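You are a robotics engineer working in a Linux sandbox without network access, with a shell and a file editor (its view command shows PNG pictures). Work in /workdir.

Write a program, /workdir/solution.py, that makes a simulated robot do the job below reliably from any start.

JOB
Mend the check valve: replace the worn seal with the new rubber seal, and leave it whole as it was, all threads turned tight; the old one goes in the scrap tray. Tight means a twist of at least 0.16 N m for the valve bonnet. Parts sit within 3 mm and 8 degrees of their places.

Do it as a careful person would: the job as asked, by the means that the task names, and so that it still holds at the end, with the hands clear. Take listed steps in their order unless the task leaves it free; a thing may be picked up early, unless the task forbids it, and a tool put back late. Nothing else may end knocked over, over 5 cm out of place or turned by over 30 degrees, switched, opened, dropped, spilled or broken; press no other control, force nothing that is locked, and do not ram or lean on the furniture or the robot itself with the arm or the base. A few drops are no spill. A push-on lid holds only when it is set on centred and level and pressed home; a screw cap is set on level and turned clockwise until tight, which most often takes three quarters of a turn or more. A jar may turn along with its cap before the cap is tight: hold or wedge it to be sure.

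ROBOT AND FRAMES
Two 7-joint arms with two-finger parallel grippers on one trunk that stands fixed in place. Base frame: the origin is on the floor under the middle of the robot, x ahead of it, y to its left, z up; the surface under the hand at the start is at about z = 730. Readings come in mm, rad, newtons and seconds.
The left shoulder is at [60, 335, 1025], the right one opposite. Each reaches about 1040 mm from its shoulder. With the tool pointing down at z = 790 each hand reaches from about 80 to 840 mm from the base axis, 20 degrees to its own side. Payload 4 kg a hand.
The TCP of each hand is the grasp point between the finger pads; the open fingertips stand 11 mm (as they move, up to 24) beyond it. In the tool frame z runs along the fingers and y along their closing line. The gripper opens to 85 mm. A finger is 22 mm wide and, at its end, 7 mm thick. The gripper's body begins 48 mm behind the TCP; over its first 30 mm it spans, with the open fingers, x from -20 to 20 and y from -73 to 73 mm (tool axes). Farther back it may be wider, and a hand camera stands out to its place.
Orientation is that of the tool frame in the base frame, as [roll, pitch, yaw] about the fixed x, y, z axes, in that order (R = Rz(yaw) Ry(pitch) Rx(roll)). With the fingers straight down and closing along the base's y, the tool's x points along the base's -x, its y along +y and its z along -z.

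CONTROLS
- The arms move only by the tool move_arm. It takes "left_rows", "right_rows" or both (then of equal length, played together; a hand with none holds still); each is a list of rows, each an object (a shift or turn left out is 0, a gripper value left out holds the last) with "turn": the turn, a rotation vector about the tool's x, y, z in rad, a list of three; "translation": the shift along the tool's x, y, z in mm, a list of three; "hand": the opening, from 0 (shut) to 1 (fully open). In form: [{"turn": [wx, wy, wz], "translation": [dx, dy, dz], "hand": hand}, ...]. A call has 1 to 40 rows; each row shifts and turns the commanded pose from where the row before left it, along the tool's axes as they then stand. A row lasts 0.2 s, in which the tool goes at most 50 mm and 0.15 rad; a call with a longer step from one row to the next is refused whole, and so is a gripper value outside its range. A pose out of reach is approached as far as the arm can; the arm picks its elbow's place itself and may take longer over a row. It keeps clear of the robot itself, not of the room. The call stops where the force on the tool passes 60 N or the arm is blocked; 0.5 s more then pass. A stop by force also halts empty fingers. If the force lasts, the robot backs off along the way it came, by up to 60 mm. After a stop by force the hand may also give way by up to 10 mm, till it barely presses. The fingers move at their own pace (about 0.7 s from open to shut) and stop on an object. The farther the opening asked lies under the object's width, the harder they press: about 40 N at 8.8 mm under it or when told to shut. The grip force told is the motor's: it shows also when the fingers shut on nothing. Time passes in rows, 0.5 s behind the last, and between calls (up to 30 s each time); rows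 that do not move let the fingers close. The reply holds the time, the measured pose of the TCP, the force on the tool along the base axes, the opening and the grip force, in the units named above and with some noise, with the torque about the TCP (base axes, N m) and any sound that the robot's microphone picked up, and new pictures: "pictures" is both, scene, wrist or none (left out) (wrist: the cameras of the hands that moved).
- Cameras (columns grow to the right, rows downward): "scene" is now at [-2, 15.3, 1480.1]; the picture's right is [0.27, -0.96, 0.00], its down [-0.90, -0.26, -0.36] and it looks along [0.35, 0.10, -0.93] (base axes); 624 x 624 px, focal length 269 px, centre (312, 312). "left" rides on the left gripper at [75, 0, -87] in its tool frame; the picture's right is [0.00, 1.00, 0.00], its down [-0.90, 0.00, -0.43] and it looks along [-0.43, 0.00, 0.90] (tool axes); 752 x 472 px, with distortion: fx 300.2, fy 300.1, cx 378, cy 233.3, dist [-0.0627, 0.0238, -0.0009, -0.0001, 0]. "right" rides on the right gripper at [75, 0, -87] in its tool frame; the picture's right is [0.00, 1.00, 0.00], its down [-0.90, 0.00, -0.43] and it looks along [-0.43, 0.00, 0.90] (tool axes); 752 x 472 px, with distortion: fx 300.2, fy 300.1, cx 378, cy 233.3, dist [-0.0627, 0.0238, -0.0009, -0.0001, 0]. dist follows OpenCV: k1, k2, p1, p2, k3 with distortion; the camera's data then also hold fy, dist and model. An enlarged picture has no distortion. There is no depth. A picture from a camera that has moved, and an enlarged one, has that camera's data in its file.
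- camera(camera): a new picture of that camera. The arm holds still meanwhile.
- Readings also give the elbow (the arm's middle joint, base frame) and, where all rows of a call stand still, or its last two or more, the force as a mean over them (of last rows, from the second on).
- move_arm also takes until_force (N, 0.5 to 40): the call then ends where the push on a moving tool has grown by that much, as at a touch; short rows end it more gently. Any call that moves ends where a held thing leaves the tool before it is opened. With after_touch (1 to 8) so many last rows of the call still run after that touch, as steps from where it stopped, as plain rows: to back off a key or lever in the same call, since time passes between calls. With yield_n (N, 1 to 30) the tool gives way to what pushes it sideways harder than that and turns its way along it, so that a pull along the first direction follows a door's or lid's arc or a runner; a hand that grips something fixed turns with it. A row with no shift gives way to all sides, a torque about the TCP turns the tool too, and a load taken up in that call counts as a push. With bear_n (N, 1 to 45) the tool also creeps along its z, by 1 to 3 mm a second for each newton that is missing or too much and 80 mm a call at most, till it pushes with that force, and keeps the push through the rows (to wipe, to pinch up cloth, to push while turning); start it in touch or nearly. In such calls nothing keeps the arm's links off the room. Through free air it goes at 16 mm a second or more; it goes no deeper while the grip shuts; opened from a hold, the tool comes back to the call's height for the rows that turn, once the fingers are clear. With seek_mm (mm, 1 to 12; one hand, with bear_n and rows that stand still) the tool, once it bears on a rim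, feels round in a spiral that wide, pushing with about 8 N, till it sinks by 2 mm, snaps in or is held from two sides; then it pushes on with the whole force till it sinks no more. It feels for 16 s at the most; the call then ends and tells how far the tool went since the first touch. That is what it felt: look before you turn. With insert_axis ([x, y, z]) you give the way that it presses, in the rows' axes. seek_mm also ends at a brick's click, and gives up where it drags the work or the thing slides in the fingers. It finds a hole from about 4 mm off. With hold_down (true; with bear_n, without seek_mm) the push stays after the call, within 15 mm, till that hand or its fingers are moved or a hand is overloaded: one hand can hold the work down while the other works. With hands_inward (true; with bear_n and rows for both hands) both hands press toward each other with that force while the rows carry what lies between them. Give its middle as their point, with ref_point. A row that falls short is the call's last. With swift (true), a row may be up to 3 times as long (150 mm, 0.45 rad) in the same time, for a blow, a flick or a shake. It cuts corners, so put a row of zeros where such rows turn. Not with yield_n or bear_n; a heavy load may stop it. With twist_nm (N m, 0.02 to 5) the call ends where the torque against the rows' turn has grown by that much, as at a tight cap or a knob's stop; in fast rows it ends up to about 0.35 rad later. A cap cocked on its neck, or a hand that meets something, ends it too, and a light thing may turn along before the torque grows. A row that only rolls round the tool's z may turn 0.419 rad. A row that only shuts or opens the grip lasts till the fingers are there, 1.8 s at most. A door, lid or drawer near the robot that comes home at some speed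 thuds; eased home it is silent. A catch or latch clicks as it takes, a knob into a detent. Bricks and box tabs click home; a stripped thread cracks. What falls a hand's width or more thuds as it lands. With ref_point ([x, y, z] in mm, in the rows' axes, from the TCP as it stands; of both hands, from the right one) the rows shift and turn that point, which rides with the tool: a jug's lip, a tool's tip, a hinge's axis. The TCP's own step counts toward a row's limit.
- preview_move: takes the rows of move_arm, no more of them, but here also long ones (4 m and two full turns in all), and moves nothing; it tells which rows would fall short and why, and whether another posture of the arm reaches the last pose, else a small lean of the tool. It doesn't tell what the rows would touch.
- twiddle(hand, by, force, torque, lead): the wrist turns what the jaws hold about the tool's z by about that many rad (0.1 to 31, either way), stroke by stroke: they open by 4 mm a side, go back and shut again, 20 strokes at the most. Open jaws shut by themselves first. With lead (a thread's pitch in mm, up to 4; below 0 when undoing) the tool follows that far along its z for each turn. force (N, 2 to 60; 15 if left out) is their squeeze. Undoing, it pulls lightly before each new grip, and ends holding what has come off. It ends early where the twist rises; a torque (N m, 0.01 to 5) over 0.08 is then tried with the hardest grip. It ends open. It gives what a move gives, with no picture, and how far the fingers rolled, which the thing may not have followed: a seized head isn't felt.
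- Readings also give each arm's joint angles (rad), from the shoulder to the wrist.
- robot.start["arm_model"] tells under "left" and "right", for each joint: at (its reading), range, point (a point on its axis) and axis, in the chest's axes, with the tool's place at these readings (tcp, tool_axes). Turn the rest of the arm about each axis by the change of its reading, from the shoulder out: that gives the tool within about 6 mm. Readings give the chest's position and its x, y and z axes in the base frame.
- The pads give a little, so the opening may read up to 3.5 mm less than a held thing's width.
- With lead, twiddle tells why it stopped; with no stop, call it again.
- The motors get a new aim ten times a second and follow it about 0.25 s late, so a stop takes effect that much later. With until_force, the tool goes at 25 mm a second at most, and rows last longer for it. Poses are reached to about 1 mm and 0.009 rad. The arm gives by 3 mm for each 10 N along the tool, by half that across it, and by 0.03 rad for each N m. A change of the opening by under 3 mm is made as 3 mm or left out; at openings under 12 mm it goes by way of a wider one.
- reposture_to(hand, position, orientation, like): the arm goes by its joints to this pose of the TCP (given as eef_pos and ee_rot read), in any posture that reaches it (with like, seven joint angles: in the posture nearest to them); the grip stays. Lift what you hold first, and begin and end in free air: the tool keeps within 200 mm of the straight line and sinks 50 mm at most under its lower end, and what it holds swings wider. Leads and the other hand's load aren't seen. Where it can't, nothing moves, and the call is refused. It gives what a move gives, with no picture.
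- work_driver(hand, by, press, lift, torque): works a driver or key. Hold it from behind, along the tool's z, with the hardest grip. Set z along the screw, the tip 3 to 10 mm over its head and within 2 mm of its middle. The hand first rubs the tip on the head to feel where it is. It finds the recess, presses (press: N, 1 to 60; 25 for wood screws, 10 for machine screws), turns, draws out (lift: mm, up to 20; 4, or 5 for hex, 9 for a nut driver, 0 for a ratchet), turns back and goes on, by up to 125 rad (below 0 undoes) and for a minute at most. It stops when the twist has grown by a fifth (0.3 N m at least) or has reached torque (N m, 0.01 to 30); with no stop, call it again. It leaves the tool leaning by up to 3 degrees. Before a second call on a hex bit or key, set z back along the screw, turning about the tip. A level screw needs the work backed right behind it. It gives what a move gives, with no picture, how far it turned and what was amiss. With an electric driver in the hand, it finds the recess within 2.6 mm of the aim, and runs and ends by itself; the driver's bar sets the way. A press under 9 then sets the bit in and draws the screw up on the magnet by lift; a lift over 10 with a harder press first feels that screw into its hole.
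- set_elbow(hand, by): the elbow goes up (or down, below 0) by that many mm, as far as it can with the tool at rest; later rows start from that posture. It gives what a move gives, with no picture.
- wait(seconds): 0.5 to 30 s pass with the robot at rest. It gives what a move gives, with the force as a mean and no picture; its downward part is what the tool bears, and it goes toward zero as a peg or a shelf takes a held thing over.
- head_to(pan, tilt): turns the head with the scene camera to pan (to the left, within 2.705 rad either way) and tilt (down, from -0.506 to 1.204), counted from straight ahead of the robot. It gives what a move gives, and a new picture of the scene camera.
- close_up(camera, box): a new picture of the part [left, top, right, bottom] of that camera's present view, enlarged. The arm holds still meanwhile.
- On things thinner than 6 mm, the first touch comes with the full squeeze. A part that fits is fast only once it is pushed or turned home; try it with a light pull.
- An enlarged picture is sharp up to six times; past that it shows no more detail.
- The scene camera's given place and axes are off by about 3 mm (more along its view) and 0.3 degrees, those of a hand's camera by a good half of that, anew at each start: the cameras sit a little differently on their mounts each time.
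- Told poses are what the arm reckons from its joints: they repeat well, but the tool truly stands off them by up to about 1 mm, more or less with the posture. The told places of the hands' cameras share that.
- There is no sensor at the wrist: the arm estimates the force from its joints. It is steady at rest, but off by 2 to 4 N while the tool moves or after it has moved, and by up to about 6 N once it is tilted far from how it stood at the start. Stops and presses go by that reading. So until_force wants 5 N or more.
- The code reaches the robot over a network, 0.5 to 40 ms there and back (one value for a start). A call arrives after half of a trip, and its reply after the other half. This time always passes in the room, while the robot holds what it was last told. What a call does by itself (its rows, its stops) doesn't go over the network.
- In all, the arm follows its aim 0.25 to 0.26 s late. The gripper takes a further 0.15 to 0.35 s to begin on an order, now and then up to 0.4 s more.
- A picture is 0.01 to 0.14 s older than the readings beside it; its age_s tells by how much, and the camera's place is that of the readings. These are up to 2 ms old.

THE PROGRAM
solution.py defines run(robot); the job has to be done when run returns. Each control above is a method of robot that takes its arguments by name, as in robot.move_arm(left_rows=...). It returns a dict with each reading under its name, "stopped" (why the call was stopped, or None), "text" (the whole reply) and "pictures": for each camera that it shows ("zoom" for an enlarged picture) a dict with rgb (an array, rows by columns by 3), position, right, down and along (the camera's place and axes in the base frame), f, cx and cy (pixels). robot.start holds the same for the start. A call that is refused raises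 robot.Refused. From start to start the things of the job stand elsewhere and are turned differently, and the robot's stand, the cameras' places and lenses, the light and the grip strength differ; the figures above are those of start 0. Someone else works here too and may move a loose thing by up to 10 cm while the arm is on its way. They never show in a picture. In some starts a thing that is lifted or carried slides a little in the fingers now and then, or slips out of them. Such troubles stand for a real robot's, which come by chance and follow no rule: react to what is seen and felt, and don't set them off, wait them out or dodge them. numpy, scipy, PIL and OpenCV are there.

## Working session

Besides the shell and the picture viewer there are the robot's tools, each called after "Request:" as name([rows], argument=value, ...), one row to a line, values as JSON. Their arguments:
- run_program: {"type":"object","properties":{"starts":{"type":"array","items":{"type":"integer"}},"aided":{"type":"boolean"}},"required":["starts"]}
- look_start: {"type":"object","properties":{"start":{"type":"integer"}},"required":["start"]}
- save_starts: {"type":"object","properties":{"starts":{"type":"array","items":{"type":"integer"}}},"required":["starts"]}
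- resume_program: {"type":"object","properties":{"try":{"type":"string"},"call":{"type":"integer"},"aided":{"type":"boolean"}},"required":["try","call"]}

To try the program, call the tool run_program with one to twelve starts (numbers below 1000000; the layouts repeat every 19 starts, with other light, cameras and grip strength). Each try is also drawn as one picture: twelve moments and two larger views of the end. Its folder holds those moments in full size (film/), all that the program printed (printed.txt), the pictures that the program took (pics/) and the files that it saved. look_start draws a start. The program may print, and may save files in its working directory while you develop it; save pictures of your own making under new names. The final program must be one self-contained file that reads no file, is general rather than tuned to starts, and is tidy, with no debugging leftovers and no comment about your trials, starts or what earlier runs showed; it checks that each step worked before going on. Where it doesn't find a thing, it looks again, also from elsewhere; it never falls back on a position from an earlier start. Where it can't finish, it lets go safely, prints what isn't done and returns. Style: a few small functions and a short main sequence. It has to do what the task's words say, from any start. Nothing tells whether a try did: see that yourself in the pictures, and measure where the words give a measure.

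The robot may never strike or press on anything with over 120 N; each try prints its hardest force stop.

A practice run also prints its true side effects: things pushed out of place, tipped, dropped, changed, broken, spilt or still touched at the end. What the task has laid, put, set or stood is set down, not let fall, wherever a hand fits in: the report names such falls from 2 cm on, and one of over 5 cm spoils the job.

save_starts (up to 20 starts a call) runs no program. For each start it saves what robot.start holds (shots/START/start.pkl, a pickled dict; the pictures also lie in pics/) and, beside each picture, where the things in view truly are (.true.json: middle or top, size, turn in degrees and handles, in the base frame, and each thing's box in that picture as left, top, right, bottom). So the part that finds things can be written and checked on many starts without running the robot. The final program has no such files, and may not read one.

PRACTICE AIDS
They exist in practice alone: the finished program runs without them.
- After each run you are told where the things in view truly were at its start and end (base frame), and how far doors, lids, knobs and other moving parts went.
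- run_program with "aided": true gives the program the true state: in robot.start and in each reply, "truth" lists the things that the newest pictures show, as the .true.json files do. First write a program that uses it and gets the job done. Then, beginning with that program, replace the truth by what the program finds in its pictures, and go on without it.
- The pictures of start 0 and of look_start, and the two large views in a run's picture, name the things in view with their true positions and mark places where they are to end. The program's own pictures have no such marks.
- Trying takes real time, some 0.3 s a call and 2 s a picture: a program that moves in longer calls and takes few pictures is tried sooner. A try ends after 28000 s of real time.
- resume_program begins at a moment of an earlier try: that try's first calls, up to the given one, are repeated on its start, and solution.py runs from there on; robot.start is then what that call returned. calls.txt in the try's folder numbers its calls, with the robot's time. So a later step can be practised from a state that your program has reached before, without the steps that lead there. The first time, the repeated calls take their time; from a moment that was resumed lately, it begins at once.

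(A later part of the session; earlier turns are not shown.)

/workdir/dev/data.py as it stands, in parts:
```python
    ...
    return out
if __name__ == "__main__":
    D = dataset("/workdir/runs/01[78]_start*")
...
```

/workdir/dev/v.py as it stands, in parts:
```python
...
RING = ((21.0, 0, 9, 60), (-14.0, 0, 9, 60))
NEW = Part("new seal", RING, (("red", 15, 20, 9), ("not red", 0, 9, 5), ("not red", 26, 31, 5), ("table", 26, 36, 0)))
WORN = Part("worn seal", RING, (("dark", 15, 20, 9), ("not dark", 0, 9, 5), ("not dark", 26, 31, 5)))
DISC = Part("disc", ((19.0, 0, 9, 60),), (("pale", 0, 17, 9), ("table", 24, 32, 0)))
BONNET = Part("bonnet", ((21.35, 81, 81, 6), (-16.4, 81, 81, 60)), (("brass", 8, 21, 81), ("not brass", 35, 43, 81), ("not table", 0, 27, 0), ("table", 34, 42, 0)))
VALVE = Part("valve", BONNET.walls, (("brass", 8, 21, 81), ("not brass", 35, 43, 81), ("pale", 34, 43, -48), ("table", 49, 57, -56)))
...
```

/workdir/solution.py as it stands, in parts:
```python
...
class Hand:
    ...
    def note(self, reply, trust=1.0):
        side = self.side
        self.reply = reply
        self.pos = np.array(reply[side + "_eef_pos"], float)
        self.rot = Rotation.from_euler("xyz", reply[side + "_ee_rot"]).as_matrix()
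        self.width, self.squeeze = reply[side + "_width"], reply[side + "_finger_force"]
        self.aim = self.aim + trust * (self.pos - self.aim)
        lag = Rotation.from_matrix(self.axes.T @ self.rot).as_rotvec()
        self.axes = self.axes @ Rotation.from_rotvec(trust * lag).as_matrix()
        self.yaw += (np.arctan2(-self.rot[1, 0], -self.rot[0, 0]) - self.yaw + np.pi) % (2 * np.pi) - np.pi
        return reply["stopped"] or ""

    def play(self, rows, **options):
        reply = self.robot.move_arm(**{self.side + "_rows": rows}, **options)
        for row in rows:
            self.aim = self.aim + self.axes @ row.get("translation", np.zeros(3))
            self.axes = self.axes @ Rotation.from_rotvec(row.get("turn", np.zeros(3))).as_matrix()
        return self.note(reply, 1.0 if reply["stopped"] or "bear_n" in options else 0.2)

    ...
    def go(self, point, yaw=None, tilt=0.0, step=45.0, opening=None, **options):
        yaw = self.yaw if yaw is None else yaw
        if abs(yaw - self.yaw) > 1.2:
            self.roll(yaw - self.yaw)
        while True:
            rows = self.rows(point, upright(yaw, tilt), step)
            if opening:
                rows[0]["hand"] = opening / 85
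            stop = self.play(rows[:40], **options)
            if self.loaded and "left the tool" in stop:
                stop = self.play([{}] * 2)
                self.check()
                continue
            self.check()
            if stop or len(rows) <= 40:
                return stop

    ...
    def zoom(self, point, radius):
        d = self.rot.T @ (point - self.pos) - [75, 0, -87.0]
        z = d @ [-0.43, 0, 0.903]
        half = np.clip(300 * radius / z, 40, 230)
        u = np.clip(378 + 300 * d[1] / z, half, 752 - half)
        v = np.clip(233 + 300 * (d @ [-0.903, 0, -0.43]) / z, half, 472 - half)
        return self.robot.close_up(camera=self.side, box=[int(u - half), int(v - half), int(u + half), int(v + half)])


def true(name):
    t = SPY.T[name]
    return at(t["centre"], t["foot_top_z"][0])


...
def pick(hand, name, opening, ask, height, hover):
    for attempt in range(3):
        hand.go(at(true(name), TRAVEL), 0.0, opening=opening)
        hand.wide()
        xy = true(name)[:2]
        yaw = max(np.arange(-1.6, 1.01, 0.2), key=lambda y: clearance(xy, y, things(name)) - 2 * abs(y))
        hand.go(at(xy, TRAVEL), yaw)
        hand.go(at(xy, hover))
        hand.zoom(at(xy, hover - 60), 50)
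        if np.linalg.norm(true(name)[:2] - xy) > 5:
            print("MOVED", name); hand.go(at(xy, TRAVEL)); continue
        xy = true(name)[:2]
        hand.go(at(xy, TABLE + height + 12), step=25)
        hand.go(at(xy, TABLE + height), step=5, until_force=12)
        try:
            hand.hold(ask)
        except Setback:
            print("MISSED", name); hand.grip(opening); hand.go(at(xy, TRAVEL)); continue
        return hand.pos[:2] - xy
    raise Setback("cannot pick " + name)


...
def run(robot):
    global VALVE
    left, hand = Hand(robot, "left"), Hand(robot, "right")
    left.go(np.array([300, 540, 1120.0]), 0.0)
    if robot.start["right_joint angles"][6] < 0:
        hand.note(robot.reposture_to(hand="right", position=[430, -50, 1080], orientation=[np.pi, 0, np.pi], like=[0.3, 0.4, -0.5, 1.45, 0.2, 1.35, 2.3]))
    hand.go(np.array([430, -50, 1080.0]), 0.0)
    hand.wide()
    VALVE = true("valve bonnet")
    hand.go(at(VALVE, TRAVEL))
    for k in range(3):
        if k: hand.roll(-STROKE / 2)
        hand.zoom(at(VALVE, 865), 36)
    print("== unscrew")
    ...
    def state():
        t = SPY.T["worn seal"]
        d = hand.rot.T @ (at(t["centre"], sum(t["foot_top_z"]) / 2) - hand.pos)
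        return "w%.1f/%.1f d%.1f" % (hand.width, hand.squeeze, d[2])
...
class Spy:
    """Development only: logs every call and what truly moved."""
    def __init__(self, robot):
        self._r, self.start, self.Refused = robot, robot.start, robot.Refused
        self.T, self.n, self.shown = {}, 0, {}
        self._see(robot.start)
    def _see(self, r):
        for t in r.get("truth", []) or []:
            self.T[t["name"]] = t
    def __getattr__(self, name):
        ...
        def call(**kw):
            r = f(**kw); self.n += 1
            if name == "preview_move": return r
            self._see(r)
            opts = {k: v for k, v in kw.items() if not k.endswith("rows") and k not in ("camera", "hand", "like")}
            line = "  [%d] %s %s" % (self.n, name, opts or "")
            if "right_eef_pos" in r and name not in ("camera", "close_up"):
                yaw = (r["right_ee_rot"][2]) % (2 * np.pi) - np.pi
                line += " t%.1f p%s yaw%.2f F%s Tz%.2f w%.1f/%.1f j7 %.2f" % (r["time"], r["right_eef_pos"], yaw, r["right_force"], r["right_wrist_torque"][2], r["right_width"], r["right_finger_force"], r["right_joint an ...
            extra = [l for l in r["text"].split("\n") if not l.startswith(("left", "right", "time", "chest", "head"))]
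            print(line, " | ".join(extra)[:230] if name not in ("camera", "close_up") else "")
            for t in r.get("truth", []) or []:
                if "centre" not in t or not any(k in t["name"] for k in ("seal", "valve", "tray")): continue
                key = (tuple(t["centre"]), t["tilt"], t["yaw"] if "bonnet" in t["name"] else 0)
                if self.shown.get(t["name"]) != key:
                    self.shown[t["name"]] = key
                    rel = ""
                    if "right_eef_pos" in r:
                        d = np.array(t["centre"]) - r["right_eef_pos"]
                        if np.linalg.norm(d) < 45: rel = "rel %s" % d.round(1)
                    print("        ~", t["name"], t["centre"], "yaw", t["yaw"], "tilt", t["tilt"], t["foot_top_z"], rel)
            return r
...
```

```bash
cd /workdir; cat > dev/p2.py <<'EOF'
"""Replaces the worn seal of the check valve, with the right hand and its camera.

Lengths are in mm in the base frame. A part's place is its "foot", the middle of its underside.
"""
from collections import namedtuple

import cv2
import numpy as np
from scipy.spatial.transform import Rotation

TABLE, TRAY_FLOOR, TRAVEL = 730.0, 734.0, 908.0
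TIGHT, LOOSE, PITCH = 786.0, 793.0, 2.3  # the bonnet's foot at both ends of its thread
STROKE = 4 * np.pi / 3
LOOKOUTS = np.array([[430, -50, 1080], [330, -50, 1080], [430, -260, 1080], [430, 110, 1080], [520, -50, 1080]], float)
SHOULDERS = {"left": np.array([60.0, 335.0]), "right": np.array([60.0, -335.0])}
UPRIGHT_REACH = 680.0
UP = np.array([0.0, 0.0, 1.0])
CELL = 2.0
GRID = np.stack(np.meshgrid(np.arange(120, 760, CELL), np.arange(-560, 480, CELL), 0.0, indexing="ij"), -1)[:, :, 0]

# walls: (radius, below 0 for a bore; lower edge; upper edge; sides) of the outlines that are fitted.
# bands: (colour, inner radius, outer radius, height) of the rings of colour that are searched for.
# seat: its foot's height in the valve. opening, squeeze: what the jaws are asked for, to go round it and to hold it.
# grip: the TCP's height over its foot. clear: its foot's height that passes over the valve.
Part = namedtuple("Part", "name walls bands seat opening squeeze grip clear", defaults=[None] * 5)
RING = ((21.0, 0.9, 8.1, 60),)
HEXAGON = ((21.35, 81, 81, 6), (-16.4, 81, 81, 60))
NEW = Part("new seal", RING, (("red", 16, 20, 9), ("not red", 0, 9, 5), ("not red", 27, 32, 5)), 798, 56, 27, 24.5, 850)
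WORN = Part("worn seal", RING, (("grey", 16, 20, 9), ("not grey", 0, 9, 5), ("not grey", 27, 32, 5)), 798, 56, 24, 24, 849)
DISC = Part("disc", ((19.0, 0.6, 8.4, 60),), (("grey", 13, 18, 9), ("grey", 0, 10, 20), ("table", 25, 33, 0)), 807, 52, 28, 24.5, 852)
BONNET = Part("bonnet", HEXAGON, (("brass", 17, 21, 81), ("not brass", 35, 43, 81), ("not table", 0, 27, 0),
                                  ("table", 34, 42, 0)), LOOSE, 85, 45, 45, 864)
VALVE = Part("valve", HEXAGON, (("brass", 8, 21, 81), ("not brass", 35, 43, 81), ("grey", 34, 43, -48), ("table", 49, 57, -56)))
TRAY = Part("tray", (), (("yellow", 0, 60, 15), ("not yellow", 88, 96, 15)))


class Setback(Exception):
    """A step did not turn out as it should."""


def at(place, z):
    return np.array([place[0], place[1], z], float)


def apart(a, b):
    return np.linalg.norm((a - b)[..., :2], axis=-1)


def heading(angle):
    return np.stack([np.cos(angle), np.sin(angle), 0 * angle], -1)


# ---------------------------------------------------------------- seeing

class Shot:
    """A picture that is read at points of the base frame."""

    def __init__(self, picture, shift):
        self.picture, self.eye = picture, np.asarray(picture["position"]) + shift
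        self.rgb = cv2.GaussianBlur(np.float32(picture["rgb"]), (0, 0), 0.8)

    def pixels(self, points):
        camera, ray = self.picture, points - self.eye
        depth = np.maximum(ray @ camera["along"], 1.0)
        x, y = ray @ camera["right"] / depth, ray @ camera["down"] / depth
        k1, k2, p1, p2, k3 = camera.get("dist", np.zeros(5))
        r2 = x * x + y * y
        gain = 1 + r2 * (k1 + r2 * (k2 + r2 * k3))
        u = camera["cx"] + camera["f"] * (x * gain + 2 * p1 * x * y + p2 * (r2 + 2 * x * x))
        v = camera["cy"] + camera.get("fy", camera["f"]) * (y * gain + p1 * (r2 + 2 * y * y) + 2 * p2 * x * y)
        return np.float32(u), np.float32(v)

    def read(self, points):
        return cv2.remap(self.rgb, *self.pixels(points), cv2.INTER_LINEAR, borderValue=[np.nan] * 3)

    def shows(self, colour, points):
        r, g, b = np.moveaxis(self.read(points), -1, 0)
        total = r + g + b + 10
        red, yellow = (r - g) / total, (g - b) / total
        mask = {"table": (red < -0.012) & (yellow - red > 0.035) & (yellow < 0.11) & (total > 130),
                "red": (red > 0.2) & (yellow < 0.1),
                "brass": (yellow > 0.09) & (red < 0.2),
                "yellow": (yellow > 0.2) & (red > 0) & (red < 0.25) & (total > 150),
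                "grey": (red > -0.025) & (red < 0.08) & (abs(yellow) < 0.09)}[colour.split()[-1]]
        return ~mask if colour.startswith("not") else mask

    def share(self, band, foot):
        colour, inner, outer, height = band
        ring = np.linspace(inner, outer, 5)[:, None, None] * heading(np.arange(0, 2 * np.pi, 0.1))
        return self.shows(colour, foot + UP * height + ring).mean()

    def contrast(self, points, across):
        a, b = np.log(self.read(points + across) + 25), np.log(self.read(points - across) + 25)
        return np.nan_to_num(np.linalg.norm(a - b, axis=-1))


def guesses(shot, part, z):
    """The few places at height z whose colours are most like the part's, the best first."""
    score = np.ones(GRID.shape[:2])
    for colour, inner, outer, height in part.bands:
        span = np.arange(-(outer // CELL), outer // CELL + 1) * CELL
        band = np.float32(abs(np.hypot(span, span[:, None]) - (inner + outer) / 2) <= (outer - inner) / 2)
        score *= cv2.filter2D(np.float32(shot.shows(colour, GRID + UP * (z + height))), -1, band / band.sum())
    for _ in range(3):
        if score.max() < (0.15 if part.walls else 0.5):
            return
        near = apart(GRID, GRID.reshape(-1, 3)[score.argmax()]) < 35
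        yield at(GRID[near & (score > 0.9 * score.max())].mean(0), z)
        score[near] = 0


def outline(part, foot, turn, eye):
    """Points and outward normals of the part's silhouette."""
    angle = (np.arange(60) + 0.5) * np.pi / 30
    points, normals = [], []
    for radius, low, high, sides in part.walls:
        flat = np.round(angle * 3 / np.pi) * np.pi / 3 if sides == 6 else angle
        rim = foot + heading(angle + turn) * (abs(radius) / np.cos(angle - flat))[:, None]
        normals.append(np.sign(radius) * heading(flat + turn))
        points.append(rim + UP * np.where(((eye - rim) * normals[-1]).sum(1) > 0, low, high)[:, None])
    return np.concatenate(points), np.concatenate(normals)


def slide_outline(shot, part, foot, reach):
    """The foot within reach, and the turn, at which the outline meets the most edges."""
    span = np.arange(-reach, reach + 0.1, 0.7)
    shifts = np.stack(np.meshgrid(span, span, 0.0), -1).reshape(-1, 1, 3)
    trials = []
    for turn in np.arange(0, np.pi / 3, 0.13) if part.walls is HEXAGON else [0.0]:
        points, normals = outline(part, foot, turn, shot.eye)
        score = np.tanh(shot.contrast(points + shifts, 0.7 * normals) / 0.3).mean(1)
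        trials.append((score.max(), turn, score.argmax()))
    _, turn, best = max(trials)
    return foot + shifts[best, 0], turn


def fit_outline(shot, part, foot, reach):
    """The foot in all three axes from the edges near the outline, and the share of the outline that agrees."""
    foot, turn = slide_outline(shot, part, foot, reach)
    for window in (1.5, 1.5, 1.2, 0.8, 0.6, 0.6):
        points, normals = outline(part, foot, turn, shot.eye)
        steps = np.linspace(-window, window, 41)
        strength = shot.contrast(points[:, None] + steps[:, None] * normals[:, None], 0.2 * normals[:, None])
        edge, ray = steps[strength.argmax(1)], points - shot.eye
        seen = (strength.max(1) > 0.06) & (abs(edge) < window)
        model = np.c_[normals[:, :2], -(normals * ray).sum(1) / ray[:, 2], np.cross(points - foot, normals)[:, 2] / 20]
        change = np.zeros(4)
        for scale in (window, window / 2, 0.2, 0.2):
            weighted = model.T * seen / (1 + ((edge - model @ change) / scale) ** 2) ** 2
            change = np.linalg.solve(weighted @ model + 0.005 * np.eye(4), weighted @ edge)
        foot, turn = foot + change[:3], turn + change[3] / 20
    return foot, np.mean(seen & (abs(edge - model @ change) < 0.3))


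def room(shot, ignore=False):
    """For each cell of GRID, how far it is to the next thing that is not seen as bare table."""
    bare = cv2.medianBlur(np.uint8(shot.shows("table", GRID + UP * TABLE) | ignore), 3)
    return cv2.distanceTransform(bare, cv2.DIST_L2, 5) * CELL


# ---------------------------------------------------------------- moving

class Hand:
    """One arm, with its fingers pointing down; yaw is its turn about the vertical, 0 when it closes along y."""

    def __init__(self, robot, side):
        self.robot, self.side, self.yaw, self.loaded = robot, side, 0.0, False
        self.aim, self.axes, self.camera_shift = np.zeros(3), np.eye(3), np.zeros(3)
        self.note(robot.start)

    def note(self, reply, trust=1.0):
        """Takes in the readings and draws the tracked commanded pose toward them."""
        self.pos = np.array(reply[self.side + "_eef_pos"], float)
        self.rot = Rotation.from_euler("xyz", reply[self.side + "_ee_rot"]).as_matrix()
        self.width, self.force = reply[self.side + "_width"], reply[self.side + "_finger_force"]
        self.aim = self.aim + trust * (self.pos - self.aim)
        lag = Rotation.from_matrix(self.axes.T @ self.rot).as_rotvec()
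        self.axes = self.axes @ Rotation.from_rotvec(trust * lag).as_matrix()
        self.yaw += (np.arctan2(-self.rot[1, 0], -self.rot[0, 0]) - self.yaw + np.pi) % (2 * np.pi) - np.pi
        return reply["stopped"] or ""

    def play(self, rows, **options):
        reply = self.robot.move_arm(**{self.side + "_rows": rows}, **options)
        for row in rows:
            self.aim = self.aim + self.axes @ row.get("translation", np.zeros(3))
            self.axes = self.axes @ Rotation.from_rotvec(row.get("turn", np.zeros(3))).as_matrix()
        return self.note(reply, 1.0 if reply["stopped"] or "bear_n" in options else 0.2)

    def rows_to(self, point, yaw, step):
        """A straight path; beyond the upright hand's reach the fingers lean outward."""
        out = point[:2] - SHOULDERS[self.side]
        lean = max(0.0, 1 - UPRIGHT_REACH / np.linalg.norm(out)) * np.array([out[1], -out[0], 0]) / 310
        axes = (Rotation.from_rotvec(lean) * Rotation.from_euler("yz", [np.pi, yaw])).as_matrix()
        turn, shift = Rotation.from_matrix(self.axes.T @ axes).as_rotvec(), self.axes.T @ (point - self.aim)
        count = int(np.ceil(max(np.linalg.norm(shift) / step, np.linalg.norm(turn) / 0.14, 1)))
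        return [{"translation": Rotation.from_rotvec(-turn * i / count).apply(shift / count).tolist(),
                 "turn": (turn / count).tolist()} for i in range(count)]

    def go(self, point, yaw=None, step=40.0, touch=None):
        """Moves the TCP to the point. With touch (N) it may stop on the way, and tells whether it did."""
        yaw = self.yaw if yaw is None else yaw
        while abs(yaw - self.yaw) > 1.2:
            self.roll(np.clip(yaw - self.yaw, -STROKE, STROKE))
        for _ in range(4):
            rows = self.rows_to(point, yaw, step)
            stop = self.play(rows[:40], **({"until_force": touch} if touch else {}))
            self.check_load()
            if touch and stop and "left the tool" not in stop:
                return True
            if stop and "left the tool" not in stop:
                break
            if np.linalg.norm(self.pos - point) < (6 if touch else 3):
                return False
        raise Setback("the hand was held up on its way")

    def roll(self, by, lead=0.0, **options):
        """Turns anticlockwise about the fingers' axis, rising by lead for each turn."""
        count = int(np.ceil(abs(by) / 0.41))
        self.yaw += by / 2
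        row = {"turn": [0, 0, -by / count], "translation": [0, 0, -lead * by / count / (2 * np.pi)]}
        return self.play([row] * count, **options)

    def open(self, width):
        self.loaded = False
        if abs(self.width - width) > 2:
            self.play([{"hand": width / 85}])

    def hold(self, width):
        self.play([{"hand": width / 85}])
        self.loaded = True
        self.check_load()

    def check_load(self):
        if self.loaded and self.force < 2:
            self.play([{}] * 3)
            self.loaded = self.force >= 2
            if not self.loaded:
                raise Setback("the fingers are empty")

    def look(self):
        picture = self.robot.camera(camera=self.side)["pictures"][self.side]
        return Shot(picture, self.rot @ self.camera_shift)

    def look_closely(self, point, radius):
        x, y, z = self.rot.T @ (point - self.pos) - [75, 0, -87]
        scale = 300 / max(0.903 * z - 0.43 * x, 1.0)
        half = np.clip(radius * scale, 40, 230)
        u = np.clip(378 + scale * y, half, 752 - half)
        v = np.clip(233 - scale * (0.903 * x + 0.43 * z), half, 472 - half)
        reply = self.robot.close_up(camera=self.side, box=[int(u - half), int(v - half), int(u + half), int(v + half)])
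        return Shot(reply["pictures"]["zoom"], self.rot @ self.camera_shift)


# ---------------------------------------------------------------- the job

class Job:
    def __init__(self, robot):
        self.robot, self.hand = robot, Hand(robot, "right")
        self.axis, self.places = None, {}

    def in_valve(self, foot):
        return self.axis is not None and apart(foot, self.axis) < 20 and foot[2] > TIGHT - 10

    def measure(self, part, guess, reach=8):
        """The part's foot from a close-up of the guess, or None where it is not there."""
        shot = self.hand.look_closely(guess + UP * part.walls[0][2], 30 + reach)
        foot, agreement = fit_outline(shot, part, guess, reach)
        there = agreement > 0.45 and shot.share(part.bands[0], foot) > 0.5 and abs(foot[2] - guess[2]) < 12
        return foot if there else None

    def sight(self, part):
        """The part's foot from the present view, or None."""
        shot = self.hand.look()
        for guess in guesses(shot, part, TIGHT if part is VALVE else TABLE):
            foot = self.measure(part, guess, 12) if part.walls else guess
            if foot is not None:
                return foot
        return None

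    def find(self, part):
        """Looks for the part where it was last known to be, and then from the lookouts."""
        last = self.places.get(part)
        for view in ([] if last is None else [at(last, TRAVEL)]) + list(LOOKOUTS):
            self.hand.go(view, 0.0)
            foot = self.measure(part, last) if view[2] == TRAVEL and self.in_valve(last) else None
            foot = self.sight(part) if foot is None else foot
            if foot is not None:
                self.places[part] = foot
                return foot
        raise Setback(f"the {part.name} is not to be seen")

    def get_ready(self):
        """Moves the left hand aside and gives the right wrist room to turn clockwise."""
        Hand(self.robot, "left").go(np.array([300.0, 540.0, 1120.0]), 0.0)
        if self.robot.start["right_joint angles"][6] < 1:
            self.hand.note(self.robot.reposture_to(hand="right", position=LOOKOUTS[0].tolist(), orientation=[np.pi, 0, np.pi],
                                                   like=[0.3, 0.4, -0.5, 1.45, 0.2, 1.35, 2.3]))

    def survey(self):
        """Finds the valve's axis from three sides, which also shows how far off the camera's told place is."""
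        hand, feet, turns = self.hand, [], []
        hand.camera_shift = np.zeros(3)
        guess = self.find(VALVE)
        for yaw in (0.0, -STROKE / 2, -STROKE):
            hand.go(at(guess, TRAVEL), yaw)
            feet.append(self.measure(VALVE, at(guess, TIGHT), 10))
            turns.append(hand.rot)
        if any(foot is None for foot in feet):
            raise Setback("the bonnet is not seen from all sides")
        axis = at(np.mean(feet, 0), TIGHT)
        shifts = np.array([turn.T @ (axis - foot) for foot, turn in zip(feet, turns)])
        if shifts.std(0).max() > 1.5:
            raise Setback("the views of the bonnet disagree")
        self.axis, hand.camera_shift = axis, shifts.mean(0)
        self.places.update({part: at(axis, part.seat) for part in (BONNET, DISC, WORN)})

    def unscrew(self):
        """Turns the bonnet anticlockwise till a light pull lifts it."""
        hand, z = self.hand, TIGHT + BONNET.grip
        for stroke in range(9):
            hand.open(72)
            hand.go(at(self.axis, z), -STROKE)
            hand.hold(BONNET.squeeze)
            hand.roll(STROKE, lead=PITCH)
            z = min(z + PITCH * STROKE / (2 * np.pi), LOOSE + BONNET.grip)
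            if stroke >= 4 and not hand.go(at(self.axis, z + 9), step=4, touch=12):
                return
        raise Setback("the bonnet does not come off")

    def grasp_yaw(self, part, foot):
        """The yaw that leaves most room round the fingers, the gripper's body and its camera."""
        free = room(self.hand.look(), ignore=apart(GRID, foot) < part.opening / 2 + 2)
        tall = [self.axis] + [self.places[other] for other in (BONNET, DISC) if other is not part]

        def merit(yaw):
            side, front = heading(np.array([yaw + np.pi / 2, yaw + np.pi]))
            fingers = [foot + sign * side * (part.opening / 2 + out) + front * along
                       for sign in (-1, 1) for out in (4, 14) for along in (-11, 0, 11)]
            cells = np.round((np.array(fingers) - GRID[0, 0])[:, :2] / CELL).astype(int)
            body = foot + np.array([side * 40, side * 73, side * -40, side * -73, front * 50, front * 85])
            gaps = [free[tuple(cells.T)].min()] + [apart(body, thing).min() - 45 for thing in tall]
            return min(12, *gaps) - 2 * abs(yaw)
        return max(np.arange(-1.6, 1.01, 0.2), key=merit)

    def take(self, part):
        hand = self.hand
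        hand.open(part.opening)
        foot = self.find(part)
        if not self.in_valve(foot):
            hand.go(at(foot, TRAVEL))
            hand.go(at(foot, TRAVEL), self.grasp_yaw(part, foot))
            hand.go(foot + UP * (part.walls[0][2] + 40 + 20 * (part is not BONNET)))
            foot = self.measure(part, foot)
            if foot is None:
                raise Setback(f"the {part.name} has moved")
        floor = min((TABLE, TRAY_FLOOR, part.seat), key=lambda z: abs(z - foot[2]))
        floor = floor if abs(floor - foot[2]) < 2.5 else foot[2]
        hand.go(at(foot, hand.aim[2]))
        if hand.go(at(foot, floor + part.grip), step=5, touch=12) and hand.pos[2] > floor + part.grip + 4:
            raise Setback(f"the fingers met something beside the {part.name}")
        hand.hold(part.squeeze)

    def lift(self, part):
        self.hand.go(at(self.hand.aim, part.clear + part.grip), step=12 if self.in_valve(self.hand.pos) else 25)

    def set_down(self, part, foot, opening):
        """Carries the part over the place, lowers it till it rests there and lets go."""
        hand = self.hand
        hand.go(at(foot, part.clear + part.grip), 0.0, step=25)
        hand.go(foot + UP * (part.grip + 32), step=25)
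        hand.go(foot + UP * (part.grip - 1), step=4, touch=8)
        if hand.pos[2] > foot[2] + part.grip + 14:
            raise Setback(f"something is in the way under the {part.name}")
        hand.open(opening)
        self.places[part] = foot
        hand.go(at(foot, TRAVEL - 30 * (part is not BONNET)))
        foot = self.measure(part, foot, 12)
        hand.go(at(hand.aim, TRAVEL))
        if foot is None:
            raise Setback(f"the {part.name} does not stand where it was set")
        self.places[part] = foot

    def park(self, part):
        """Sets the part on a free piece of the table near the valve."""
        self.lift(part)
        self.hand.go(at(self.axis - [70, 0, 0], part.clear + part.grip), 0.0, step=25)
        free = room(self.hand.look())
        usable = (free > 55) & (GRID[..., 0] > 270) & (apart(GRID, at(SHOULDERS["right"], 0)) < UPRIGHT_REACH)
        if not usable.any():
            raise Setback("no free piece of table is in view")
        merit = np.where(usable, np.minimum(free, 80) - 0.15 * apart(GRID, self.axis), -np.inf)
        self.set_down(part, at(GRID.reshape(-1, 3)[merit.argmax()], TABLE), part.opening)

    def scrap(self, part):
        self.lift(part)
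        self.hand.go(at(self.places[TRAY], part.clear + part.grip), 0.0, step=25)
        tray = self.sight(TRAY)
        tray = self.find(TRAY) if tray is None else tray
        self.set_down(part, at(tray, TRAY_FLOOR), 48)
        self.places[TRAY] = tray
        if self.hand.look().share(("yellow", 26, 30, 5), self.places[part]) < 0.6:
            raise Setback("the worn seal is not in the tray")

    def fit(self, part):
        """Centres the part over the valve as the camera sees it in the fingers, and lowers it home."""
        hand, home = self.hand, at(self.axis, part.seat)
        if not self.in_valve(hand.pos):
            self.lift(part)
            hand.go(at(home, part.clear + part.grip), 0.0, step=25)
        hand.go(at(home, part.grip + (part.seat + 14 if part is NEW else part.clear - 8)), step=5, touch=10)
        foot = self.measure(part, hand.pos - UP * part.grip, 5)
        target = home if foot is None else home + at(hand.pos - foot, 0)
        hand.go(at(target, hand.aim[2]))
        hand.go(target + UP * (part.grip - 6), step=4, touch=10)
        if hand.pos[2] > part.seat + part.grip + 12:
            raise Setback(f"the {part.name} does not go down")
        hand.open(min(part.opening, 72))
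        self.places[part] = home
        hand.go(at(home, TRAVEL + 5 if part is BONNET else TRAVEL - 25))
        foot = self.measure(part, home, 3)
        hand.go(at(home, TRAVEL + 5))
        if foot is None or apart(foot, home) > 2.5 or foot[2] > part.seat + 3:
            raise Setback(f"the {part.name} does not sit right")

    def move(self, part, put):
        """Takes the part, unless it is held already, and puts it away."""
        hand = self.hand
        try:
            if not hand.loaded:
                self.take(part)
            put(part)
        except Setback:
            if hand.loaded:
                self.lift(part)
            else:
                self.places[part] = at(hand.pos, part.seat if self.in_valve(hand.pos) else TABLE)
                hand.go(at(hand.pos, TRAVEL + 5), step=20)
            raise

    def screw(self):
        """Runs the bonnet down its thread, tightens it and checks its height."""
        hand, z = self.hand, LOOSE + BONNET.grip - 1
        for stroke in range(4):
            hand.open(72)
            hand.go(at(self.axis, z), 0.0)
            hand.hold(BONNET.squeeze)
            z -= PITCH * STROKE / (2 * np.pi)
            if hand.roll(-STROKE, twist_nm=0.35, **({"lead": PITCH} if stroke else {"bear_n": 6})):
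                break
        hand.open(72)
        hand.go(at(self.axis, TIGHT + BONNET.grip + 1), -1.5)
        stop = hand.note(self.robot.twiddle(hand="right", by=6.0, force=40, torque=0.38, lead=PITCH))
        hand.open(85)
        hand.go(at(self.axis, TRAVEL), step=25)
        foot = self.measure(BONNET, self.axis, 3)
        if "torque asked for" not in stop or foot is None or foot[2] > TIGHT + 1.5:
            raise Setback("the bonnet is not tight")

    def withdraw(self):
        self.hand.go(at(self.hand.pos, TRAVEL + 5))
        self.hand.go(LOOKOUTS[0], 0.0)


def insist(robot, step, *arguments):
    """Tries a step till it works, five times at most."""
    for _ in range(5):
        try:
            step(*arguments)
            return True
        except (Setback, robot.Refused) as setback:
            print("Setback:", setback)
    return False


def run(robot):
    job = Job(robot)
    steps = [("get the arms ready", job.get_ready),
             ("find the new seal", job.find, NEW),
             ("find the scrap tray", job.find, TRAY),
             ("find the valve", job.survey),
             ("unscrew the bonnet", job.unscrew),
             ("set the bonnet aside", job.move, BONNET, job.park),
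             ("set the disc and its spring aside", job.move, DISC, job.park),
             ("put the worn seal in the scrap tray", job.move, WORN, job.scrap),
             ("fit the new seal", job.move, NEW, job.fit),
             ("put the disc and its spring back", job.move, DISC, job.fit),
             ("put the bonnet back", job.move, BONNET, job.fit),
             ("tighten the bonnet", job.screw)]
    while steps and insist(robot, *steps[0][1:]):
        steps.pop(0)
    insist(robot, job.withdraw)
    print("Not done: " + "; ".join(step[0] for step in steps) if steps else "The valve is mended.")
EOF
cat > dev/spy2.py <<'EOF'


import builtins as _b, json as _json
_LOG = []
def print(*a):
    _LOG.append(" ".join(str(x) for x in a))
    if not _LOG[-1].startswith(("  ", "==")): _b.print("t%.0f" % SPY.t, *a)

class Spy:
    """Development only: logs every call and what truly moved."""
    def __init__(self, robot):
        self._r, self.start, self.Refused = robot, robot.start, robot.Refused
        self.T, self.n, self.shown, self.t = {}, 0, {}, 0
    def __getattr__(self, name):
        f = getattr(self._r, name)
        def call(**kw):
            r = f(**kw); self.n += 1; self.t = r.get("time", self.t)
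            if name == "preview_move": return r
            opts = {k: v for k, v in kw.items() if not k.endswith("rows") and k not in ("camera", "hand", "like", "box")}
            line = "  [%d] %s %s" % (self.n, name.replace("move_arm", "mv"), opts or "")
            if "right_eef_pos" in r and name not in ("camera", "close_up"):
                yaw = (r["right_ee_rot"][2]) % (2 * np.pi) - np.pi
                line += " t%.1f p%s yaw%.2f F%s Tz%.2f w%.1f/%.1f j7 %.2f" % (r["time"], r["right_eef_pos"], yaw, r["right_force"], r["right_wrist_torque"][2], r["right_width"], r["right_finger_force"], r["right_joint angles"][6])
            extra = [l for l in r["text"].split("\n") if not l.startswith(("left", "right", "time", "chest", "head"))]
            print(line, " | ".join(extra)[:230].replace("the commanded pose", "cp") if name not in ("camera", "close_up") else "")
            for t in r.get("truth", []) or []:
                self.T[t["name"]] = t
                if "centre" not in t or not any(k in t["name"] for k in ("seal", "valve", "tray")): continue
                key = (tuple(t["centre"]), t["tilt"], t["yaw"] if "bonnet" in t["name"] else 0)
                if self.shown.get(t["name"]) != key:
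                    self.shown[t["name"]] = key
                    rel = ""
                    if "right_eef_pos" in r:
                        d = np.array(t["centre"]) - r["right_eef_pos"]
                        if np.linalg.norm(d) < 45: rel = "rel %s" % d.round(1)
                    print("        ~", t["name"], t["centre"], "yaw", t["yaw"], "tilt", t["tilt"], t["foot_top_z"], rel)
            return r
        return call

_fit = fit_outline
def fit_outline(shot, part, foot, reach):
    f, q = _fit(shot, part, foot, reach)
    print("      > fit", part.name, "guess", foot.round(1), "->", f.round(1), "q%.2f col%.2f" % (q, shot.share(part.bands[0], f)))
    return f, q

_insist = insist
def insist(robot, step, *arguments):
    print("==", step.__name__, *[getattr(a, "name", getattr(a, "__name__", "")) for a in arguments])
    return _insist(robot, step, *arguments)

_run = run
def run(robot):
    global SPY
    SPY = Spy(robot)
    try:
        _run(SPY)
    finally:
        open("log.txt", "w").write("\n".join(_LOG) + "\n")
EOF
cat dev/p2.py dev/spy2.py > solution.py; python3 -c "import solution"; python3 -V
```

```text
Python 3.13.15
```

Request:
run_program(starts=[6,9,7], aided=true)

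```text
start 6: the program ran to its end; ended at 286 s after 192 calls; force stops 0; side effects: none; picture: runs/020_start6/film.png
truly, at the start (base frame, mm): rubber seal middle [508.0, 123.0, 734.0], turned 52.0 degrees; valve bonnet middle [560.0, 50.0, 827.0], turned -90.0 degrees; scrap top [550.0, 250.0, 734.0], turned -90.0 degrees; scrap tray middle [550.0, 250.0, 744.0], turned -90.0 degrees
truly, at the end (base frame, mm): rubber seal middle [561.0, 51.0, 802.0], turned 64.0 degrees; valve spring middle [560.0, 51.0, 830.0], turned -80.0 degrees; valve bonnet middle [560.0, 50.0, 827.0], turned 32.0 degrees; worn seal middle [559.0, 253.0, 738.0], turned -91.0 degrees; scrap top [550.0, 248.0, 734.0], turned -90.0 degrees; check valve leaflet middle [772.0, 70.0, 863.0], turned -86.0 degrees
t172 Setback: the hand was held up on its way
t286 The valve is mended.

start 9: the program ran to its end; ended at 266 s after 180 calls; force stops 0; side effects: none; picture: runs/020_start9/film.png
truly, at the start (base frame, mm): rubber seal middle [428.0, 92.0, 734.0], turned 108.0 degrees; valve spring middle [410.0, 0.0, 830.0], turned -90.0 degrees; valve bonnet middle [410.0, 0.0, 827.0], turned -90.0 degrees; scrap top [400.0, 200.0, 734.0], turned -90.0 degrees; check valve leaflet middle [609.0, 31.0, 863.0], turned -86.0 degrees; scrap tray middle [400.0, 200.0, 744.0], turned -90.0 degrees; press lid middle [544.0, -316.0, 759.0], turned 4.0 degrees
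truly, at the end (base frame, mm): rubber seal middle [410.0, 1.0, 802.0], turned 165.0 degrees; valve disc middle [411.0, 0.0, 816.0], turned -90.0 degrees; valve spring middle [410.0, 0.0, 830.0], turned -91.0 degrees; valve bonnet middle [410.0, 0.0, 827.0], turned 28.0 degrees; worn seal middle [400.0, 199.0, 738.0], turned -90.0 degrees; scrap top [400.0, 200.0, 734.0], turned -90.0 degrees; check valve leaflet middle [609.0, 31.0, 863.0], turned -86.0 degrees; scrap tray middle [400.0, 200.0, 744.0], turned -90.0 degrees
t266 The valve is mended.

start 7: the program ran to its end; ended at 281 s after 180 calls; force stops 0; side effects: none; picture: runs/020_start7/film.png
truly, at the start (base frame, mm): rubber seal middle [389.0, -348.0, 734.0], turned -2.0 degrees; valve spring middle [410.0, -100.0, 830.0], turned -90.0 degrees; valve bonnet middle [410.0, -100.0, 827.0], turned -90.0 degrees; scrap top [400.0, 100.0, 734.0], turned -90.0 degrees; check valve leaflet middle [635.0, -47.0, 863.0], turned -87.0 degrees; scrap tray middle [400.0, 100.0, 744.0], turned -90.0 degrees; press lid middle [544.0, -416.0, 759.0], turned 4.0 degrees; hinge pin middle [510.0, -565.0, 737.0], turned 103.0 degrees; hinge pin middle [510.0, -620.0, 737.0], turned 103.0 degrees
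truly, at the end (base frame, mm): rubber seal middle [410.0, -101.0, 802.0], turned -2.0 degrees; valve disc middle [410.0, -100.0, 816.0], turned -112.0 degrees; valve spring middle [410.0, -100.0, 830.0], turned -112.0 degrees; valve bonnet middle [410.0, -100.0, 827.0], turned 25.0 degrees; worn seal middle [401.0, 101.0, 738.0], turned -90.0 degrees; scrap top [400.0, 100.0, 734.0], turned -90.0 degrees; check valve leaflet middle [635.0, -47.0, 863.0], turned -87.0 degrees; scrap tray middle [400.0, 100.0, 744.0], turned -90.0 degrees
t281 The valve is mended.
```

```bash
cd /workdir; ls runs/020_start6; grep -B14 -A22 "Setback" runs/020_start6/log.txt | cut -c1-210; for s in 6 9 7; do echo; grep "> fit\|^==" runs/020_start$s/log.txt | sed 's/  */ /g' | awk '/^==/{printf "\n%s:", $0; next} {printf " %s %s %s;", $3, $(NF-1), $NF}'; done
```

```text
calls.txt
film
film.png
log.txt
pics
printed.txt
solution.py
        ~ rubber seal [561.0, 51.0, 802.0] yaw 64.0 tilt 0 [798.0, 807.0] rel [  2.1   0.1 -29.5]
  [129] mv  t169.8 p[559.2, 50.7, 872.1] yaw-0.00 F[-0.1, 2.5, -2.7] Tz0.10 w37.6/23.5 j7 2.08 
        ~ rubber seal [561.0, 50.0, 802.0] yaw 64.0 tilt 0 [798.0, 807.0] 
        ~ valve disc [560.0, 50.0, 856.0] yaw -83.0 tilt 1 [847.0, 866.0] rel [  0.8  -0.7 -16.1]
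        ~ valve spring [560.0, 51.0, 870.0] yaw -80.0 tilt 1 [856.0, 885.0] rel [ 0.8  0.3 -2.1]
  [130] mv  t170.5 p[559.4, 50.9, 873.3] yaw-0.00 F[0.4, 1.5, -3.5] Tz0.04 w37.6/23.6 j7 2.08 
        ~ valve disc [560.0, 50.0, 858.0] yaw -83.0 tilt 1 [848.0, 867.0] rel [  0.6  -0.9 -15.3]
        ~ valve spring [561.0, 51.0, 872.0] yaw -80.0 tilt 1 [857.0, 886.0] rel [ 1.6  0.1 -1.3]
  [131] mv  t171.2 p[559.4, 50.8, 873.4] yaw-0.00 F[0.4, 1.4, -3.6] Tz0.04 w37.6/23.5 j7 2.08 
        ~ valve disc [560.0, 50.0, 858.0] yaw -83.0 tilt 0 [848.0, 867.0] rel [  0.6  -0.8 -15.4]
        ~ valve spring [561.0, 51.0, 872.0] yaw -80.0 tilt 0 [857.0, 886.0] rel [ 1.6  0.2 -1.4]
  [132] mv  t171.9 p[559.4, 50.9, 874.2] yaw-0.00 F[0.3, 2.0, -4.7] Tz0.03 w37.6/24.1 j7 2.08 
        ~ valve disc [560.0, 50.0, 859.0] yaw -83.0 tilt 1 [849.0, 868.0] rel [  0.6  -0.9 -15.2]
        ~ valve spring [561.0, 51.0, 873.0] yaw -80.0 tilt 1 [858.0, 887.0] rel [ 1.6  0.1 -1.2]
Setback: the hand was held up on its way
  [133] mv {'until_force': 10} t172.8 p[559.1, 50.5, 866.2] yaw-0.00 F[0.0, 0.0, -1.9] Tz-0.01 w37.6/23.7 j7 2.08 
        ~ valve disc [560.0, 50.0, 851.0] yaw -83.0 tilt 0 [842.0, 860.0] rel [  0.9  -0.5 -15.2]
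        ~ valve spring [561.0, 50.0, 865.0] yaw -80.0 tilt 0 [851.0, 879.0] rel [ 1.9 -0.5 -1.2]
  [134] close_up  
      > fit disc guess [559.1  50.5 841.7] -> [559.8  50.1 841.5] q0.80 col0.98
  [135] mv  t173.6 p[558.0, 50.4, 866.5] yaw-0.00 F[0.0, 0.8, -2.4] Tz0.12 w37.6/23.7 j7 2.08 
        ~ valve disc [559.0, 50.0, 851.0] yaw -83.0 tilt 0 [842.0, 860.0] rel [  1.   -0.4 -15.5]
        ~ valve spring [560.0, 50.0, 865.0] yaw -80.0 tilt 0 [851.0, 879.0] rel [ 2.  -0.4 -1.5]
  [136] mv {'until_force': 10} t176.5 p[558.5, 50.5, 831.6] yaw-0.00 F[0.3, 1.5, -0.5] Tz0.08 w37.6/23.5 j7 2.05 stopped in row 11 (right hand): the force on the tool changed by as much as was asked; cp now lie
        ~ rubber seal [561.0, 51.0, 803.0] yaw 64.0 tilt 0 [798.0, 807.0] rel [  2.5   0.5 -28.6]
        ~ valve disc [560.0, 50.0, 816.0] yaw -83.0 tilt 0 [807.0, 825.0] rel [  1.5  -0.5 -15.6]
        ~ valve spring [560.0, 50.0, 830.0] yaw -80.0 tilt 0 [816.0, 844.0] rel [ 1.5 -0.5 -1.6]
  [137] mv  t177.6 p[558.6, 50.6, 831.6] yaw-0.00 F[0.4, 1.6, -0.6] Tz0.08 w51.7/0.0 j7 2.05 
        ~ rubber seal [561.0, 51.0, 802.0] yaw 64.0 tilt 0 [798.0, 807.0] rel [  2.4   0.4 -29.6]
        ~ valve spring [560.0, 51.0, 830.0] yaw -80.0 tilt 0 [816.0, 844.0] rel [ 1.4  0.4 -1.6]
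  [138] mv  t178.5 p[559.2, 50.3, 882.5] yaw-0.00 F[-0.4, 0.0, -2.1] Tz0.09 w51.7/0.0 j7 2.08 
  [139] close_up  
      > fit disc guess [559.4  50.5 807. ] -> [559.   50.2 807.4] q0.82 col0.95
  [140] mv  t179.3 p[559.3, 50.2, 912.8] yaw-0.00 F[0.3, -0.5, -3.4] Tz0.11 w51.7/0.1 j7 2.11 
== move bonnet fit
  [141] mv  t180.4 p[559.4, 50.1, 912.6] yaw-0.00 F[0.5, 2.2, -0.4] Tz0.14 w85.1/0.0 j7 2.11 
  [142] mv  t181.8 p[439.3, 7.6, 907.7] yaw-0.00 F[-1.9, 0.9, -1.6] Tz0.07 w85.1/0.1 j7 1.83 


== get_ready:
== find new seal: new q1.00 col1.00;
== find tray:
== survey: valve q0.97 col0.65; valve q0.94 col0.58; valve q0.95 col0.58; valve q0.90 col0.53;
== unscrew:
== move bonnet park: bonnet q0.98 col1.00;
== move disc park: disc q0.85 col0.99; disc q0.87 col1.00;
== move worn seal scrap: worn q0.92 col1.00; worn q1.00 col1.00;
== move new seal fit: new q1.00 col1.00; new q1.00 col1.00; new q0.88 col1.00; new q1.00 col0.95;
== move disc fit: disc q0.83 col1.00; disc q0.88 col0.95; disc q0.77 col0.97; disc q0.80 col0.98; disc q0.82 col0.95;
== move bonnet fit: bonnet q0.96 col1.00; bonnet q0.95 col1.00; bonnet q0.87 col0.95; bonnet q0.93 col1.00;
== screw: bonnet q0.98 col1.00;
== withdraw:

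== get_ready:
== find new seal: new q1.00 col1.00;
== find tray:
== survey: valve q0.76 col0.82; valve q0.93 col0.55; valve q0.97 col0.52; valve q0.91 col0.55;
== unscrew:
== move bonnet park: bonnet q0.94 col1.00;
== move disc park: disc q0.82 col0.95; disc q0.82 col1.00;
== move worn seal scrap: worn q0.92 col1.00; worn q0.97 col0.96;
== move new seal fit: new q0.98 col1.00; new q1.00 col1.00; new q0.72 col0.98; new q0.90 col0.97;
== move disc fit: disc q0.05 col0.61; disc q0.82 col1.00; disc q0.80 col0.93; disc q0.73 col0.97; disc q0.73 col0.90;
== move bonnet fit: bonnet q0.95 col1.00; bonnet q0.97 col0.99; bonnet q0.78 col0.76; bonnet q0.94 col1.00;
== screw: bonnet q0.98 col1.00;
== withdraw:

== get_ready:
== find new seal: new q1.00 col1.00;
== find tray:
== survey: valve q0.93 col0.75; valve q0.94 col0.55; valve q0.95 col0.57; valve q0.90 col0.51;
== unscrew:
== move bonnet park: bonnet q0.96 col1.00;
== move disc park: disc q0.80 col0.98; disc q0.80 col0.99;
== move worn seal scrap: worn q0.93 col1.00; worn q0.98 col1.00;
== move new seal fit: new q1.00 col1.00; new q1.00 col1.00; new q0.88 col1.00; new q0.98 col0.96;
== move disc fit: disc q0.82 col1.00; disc q0.83 col0.96; disc q0.67 col0.97; disc q0.83 col0.97;
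== move bonnet fit: bonnet q0.94 col1.00; bonnet q0.97 col1.00; bonnet q0.68 col0.70; bonnet q0.97 col1.00;
== screw: bonnet q1.00 col1.00;
== withdraw:
```

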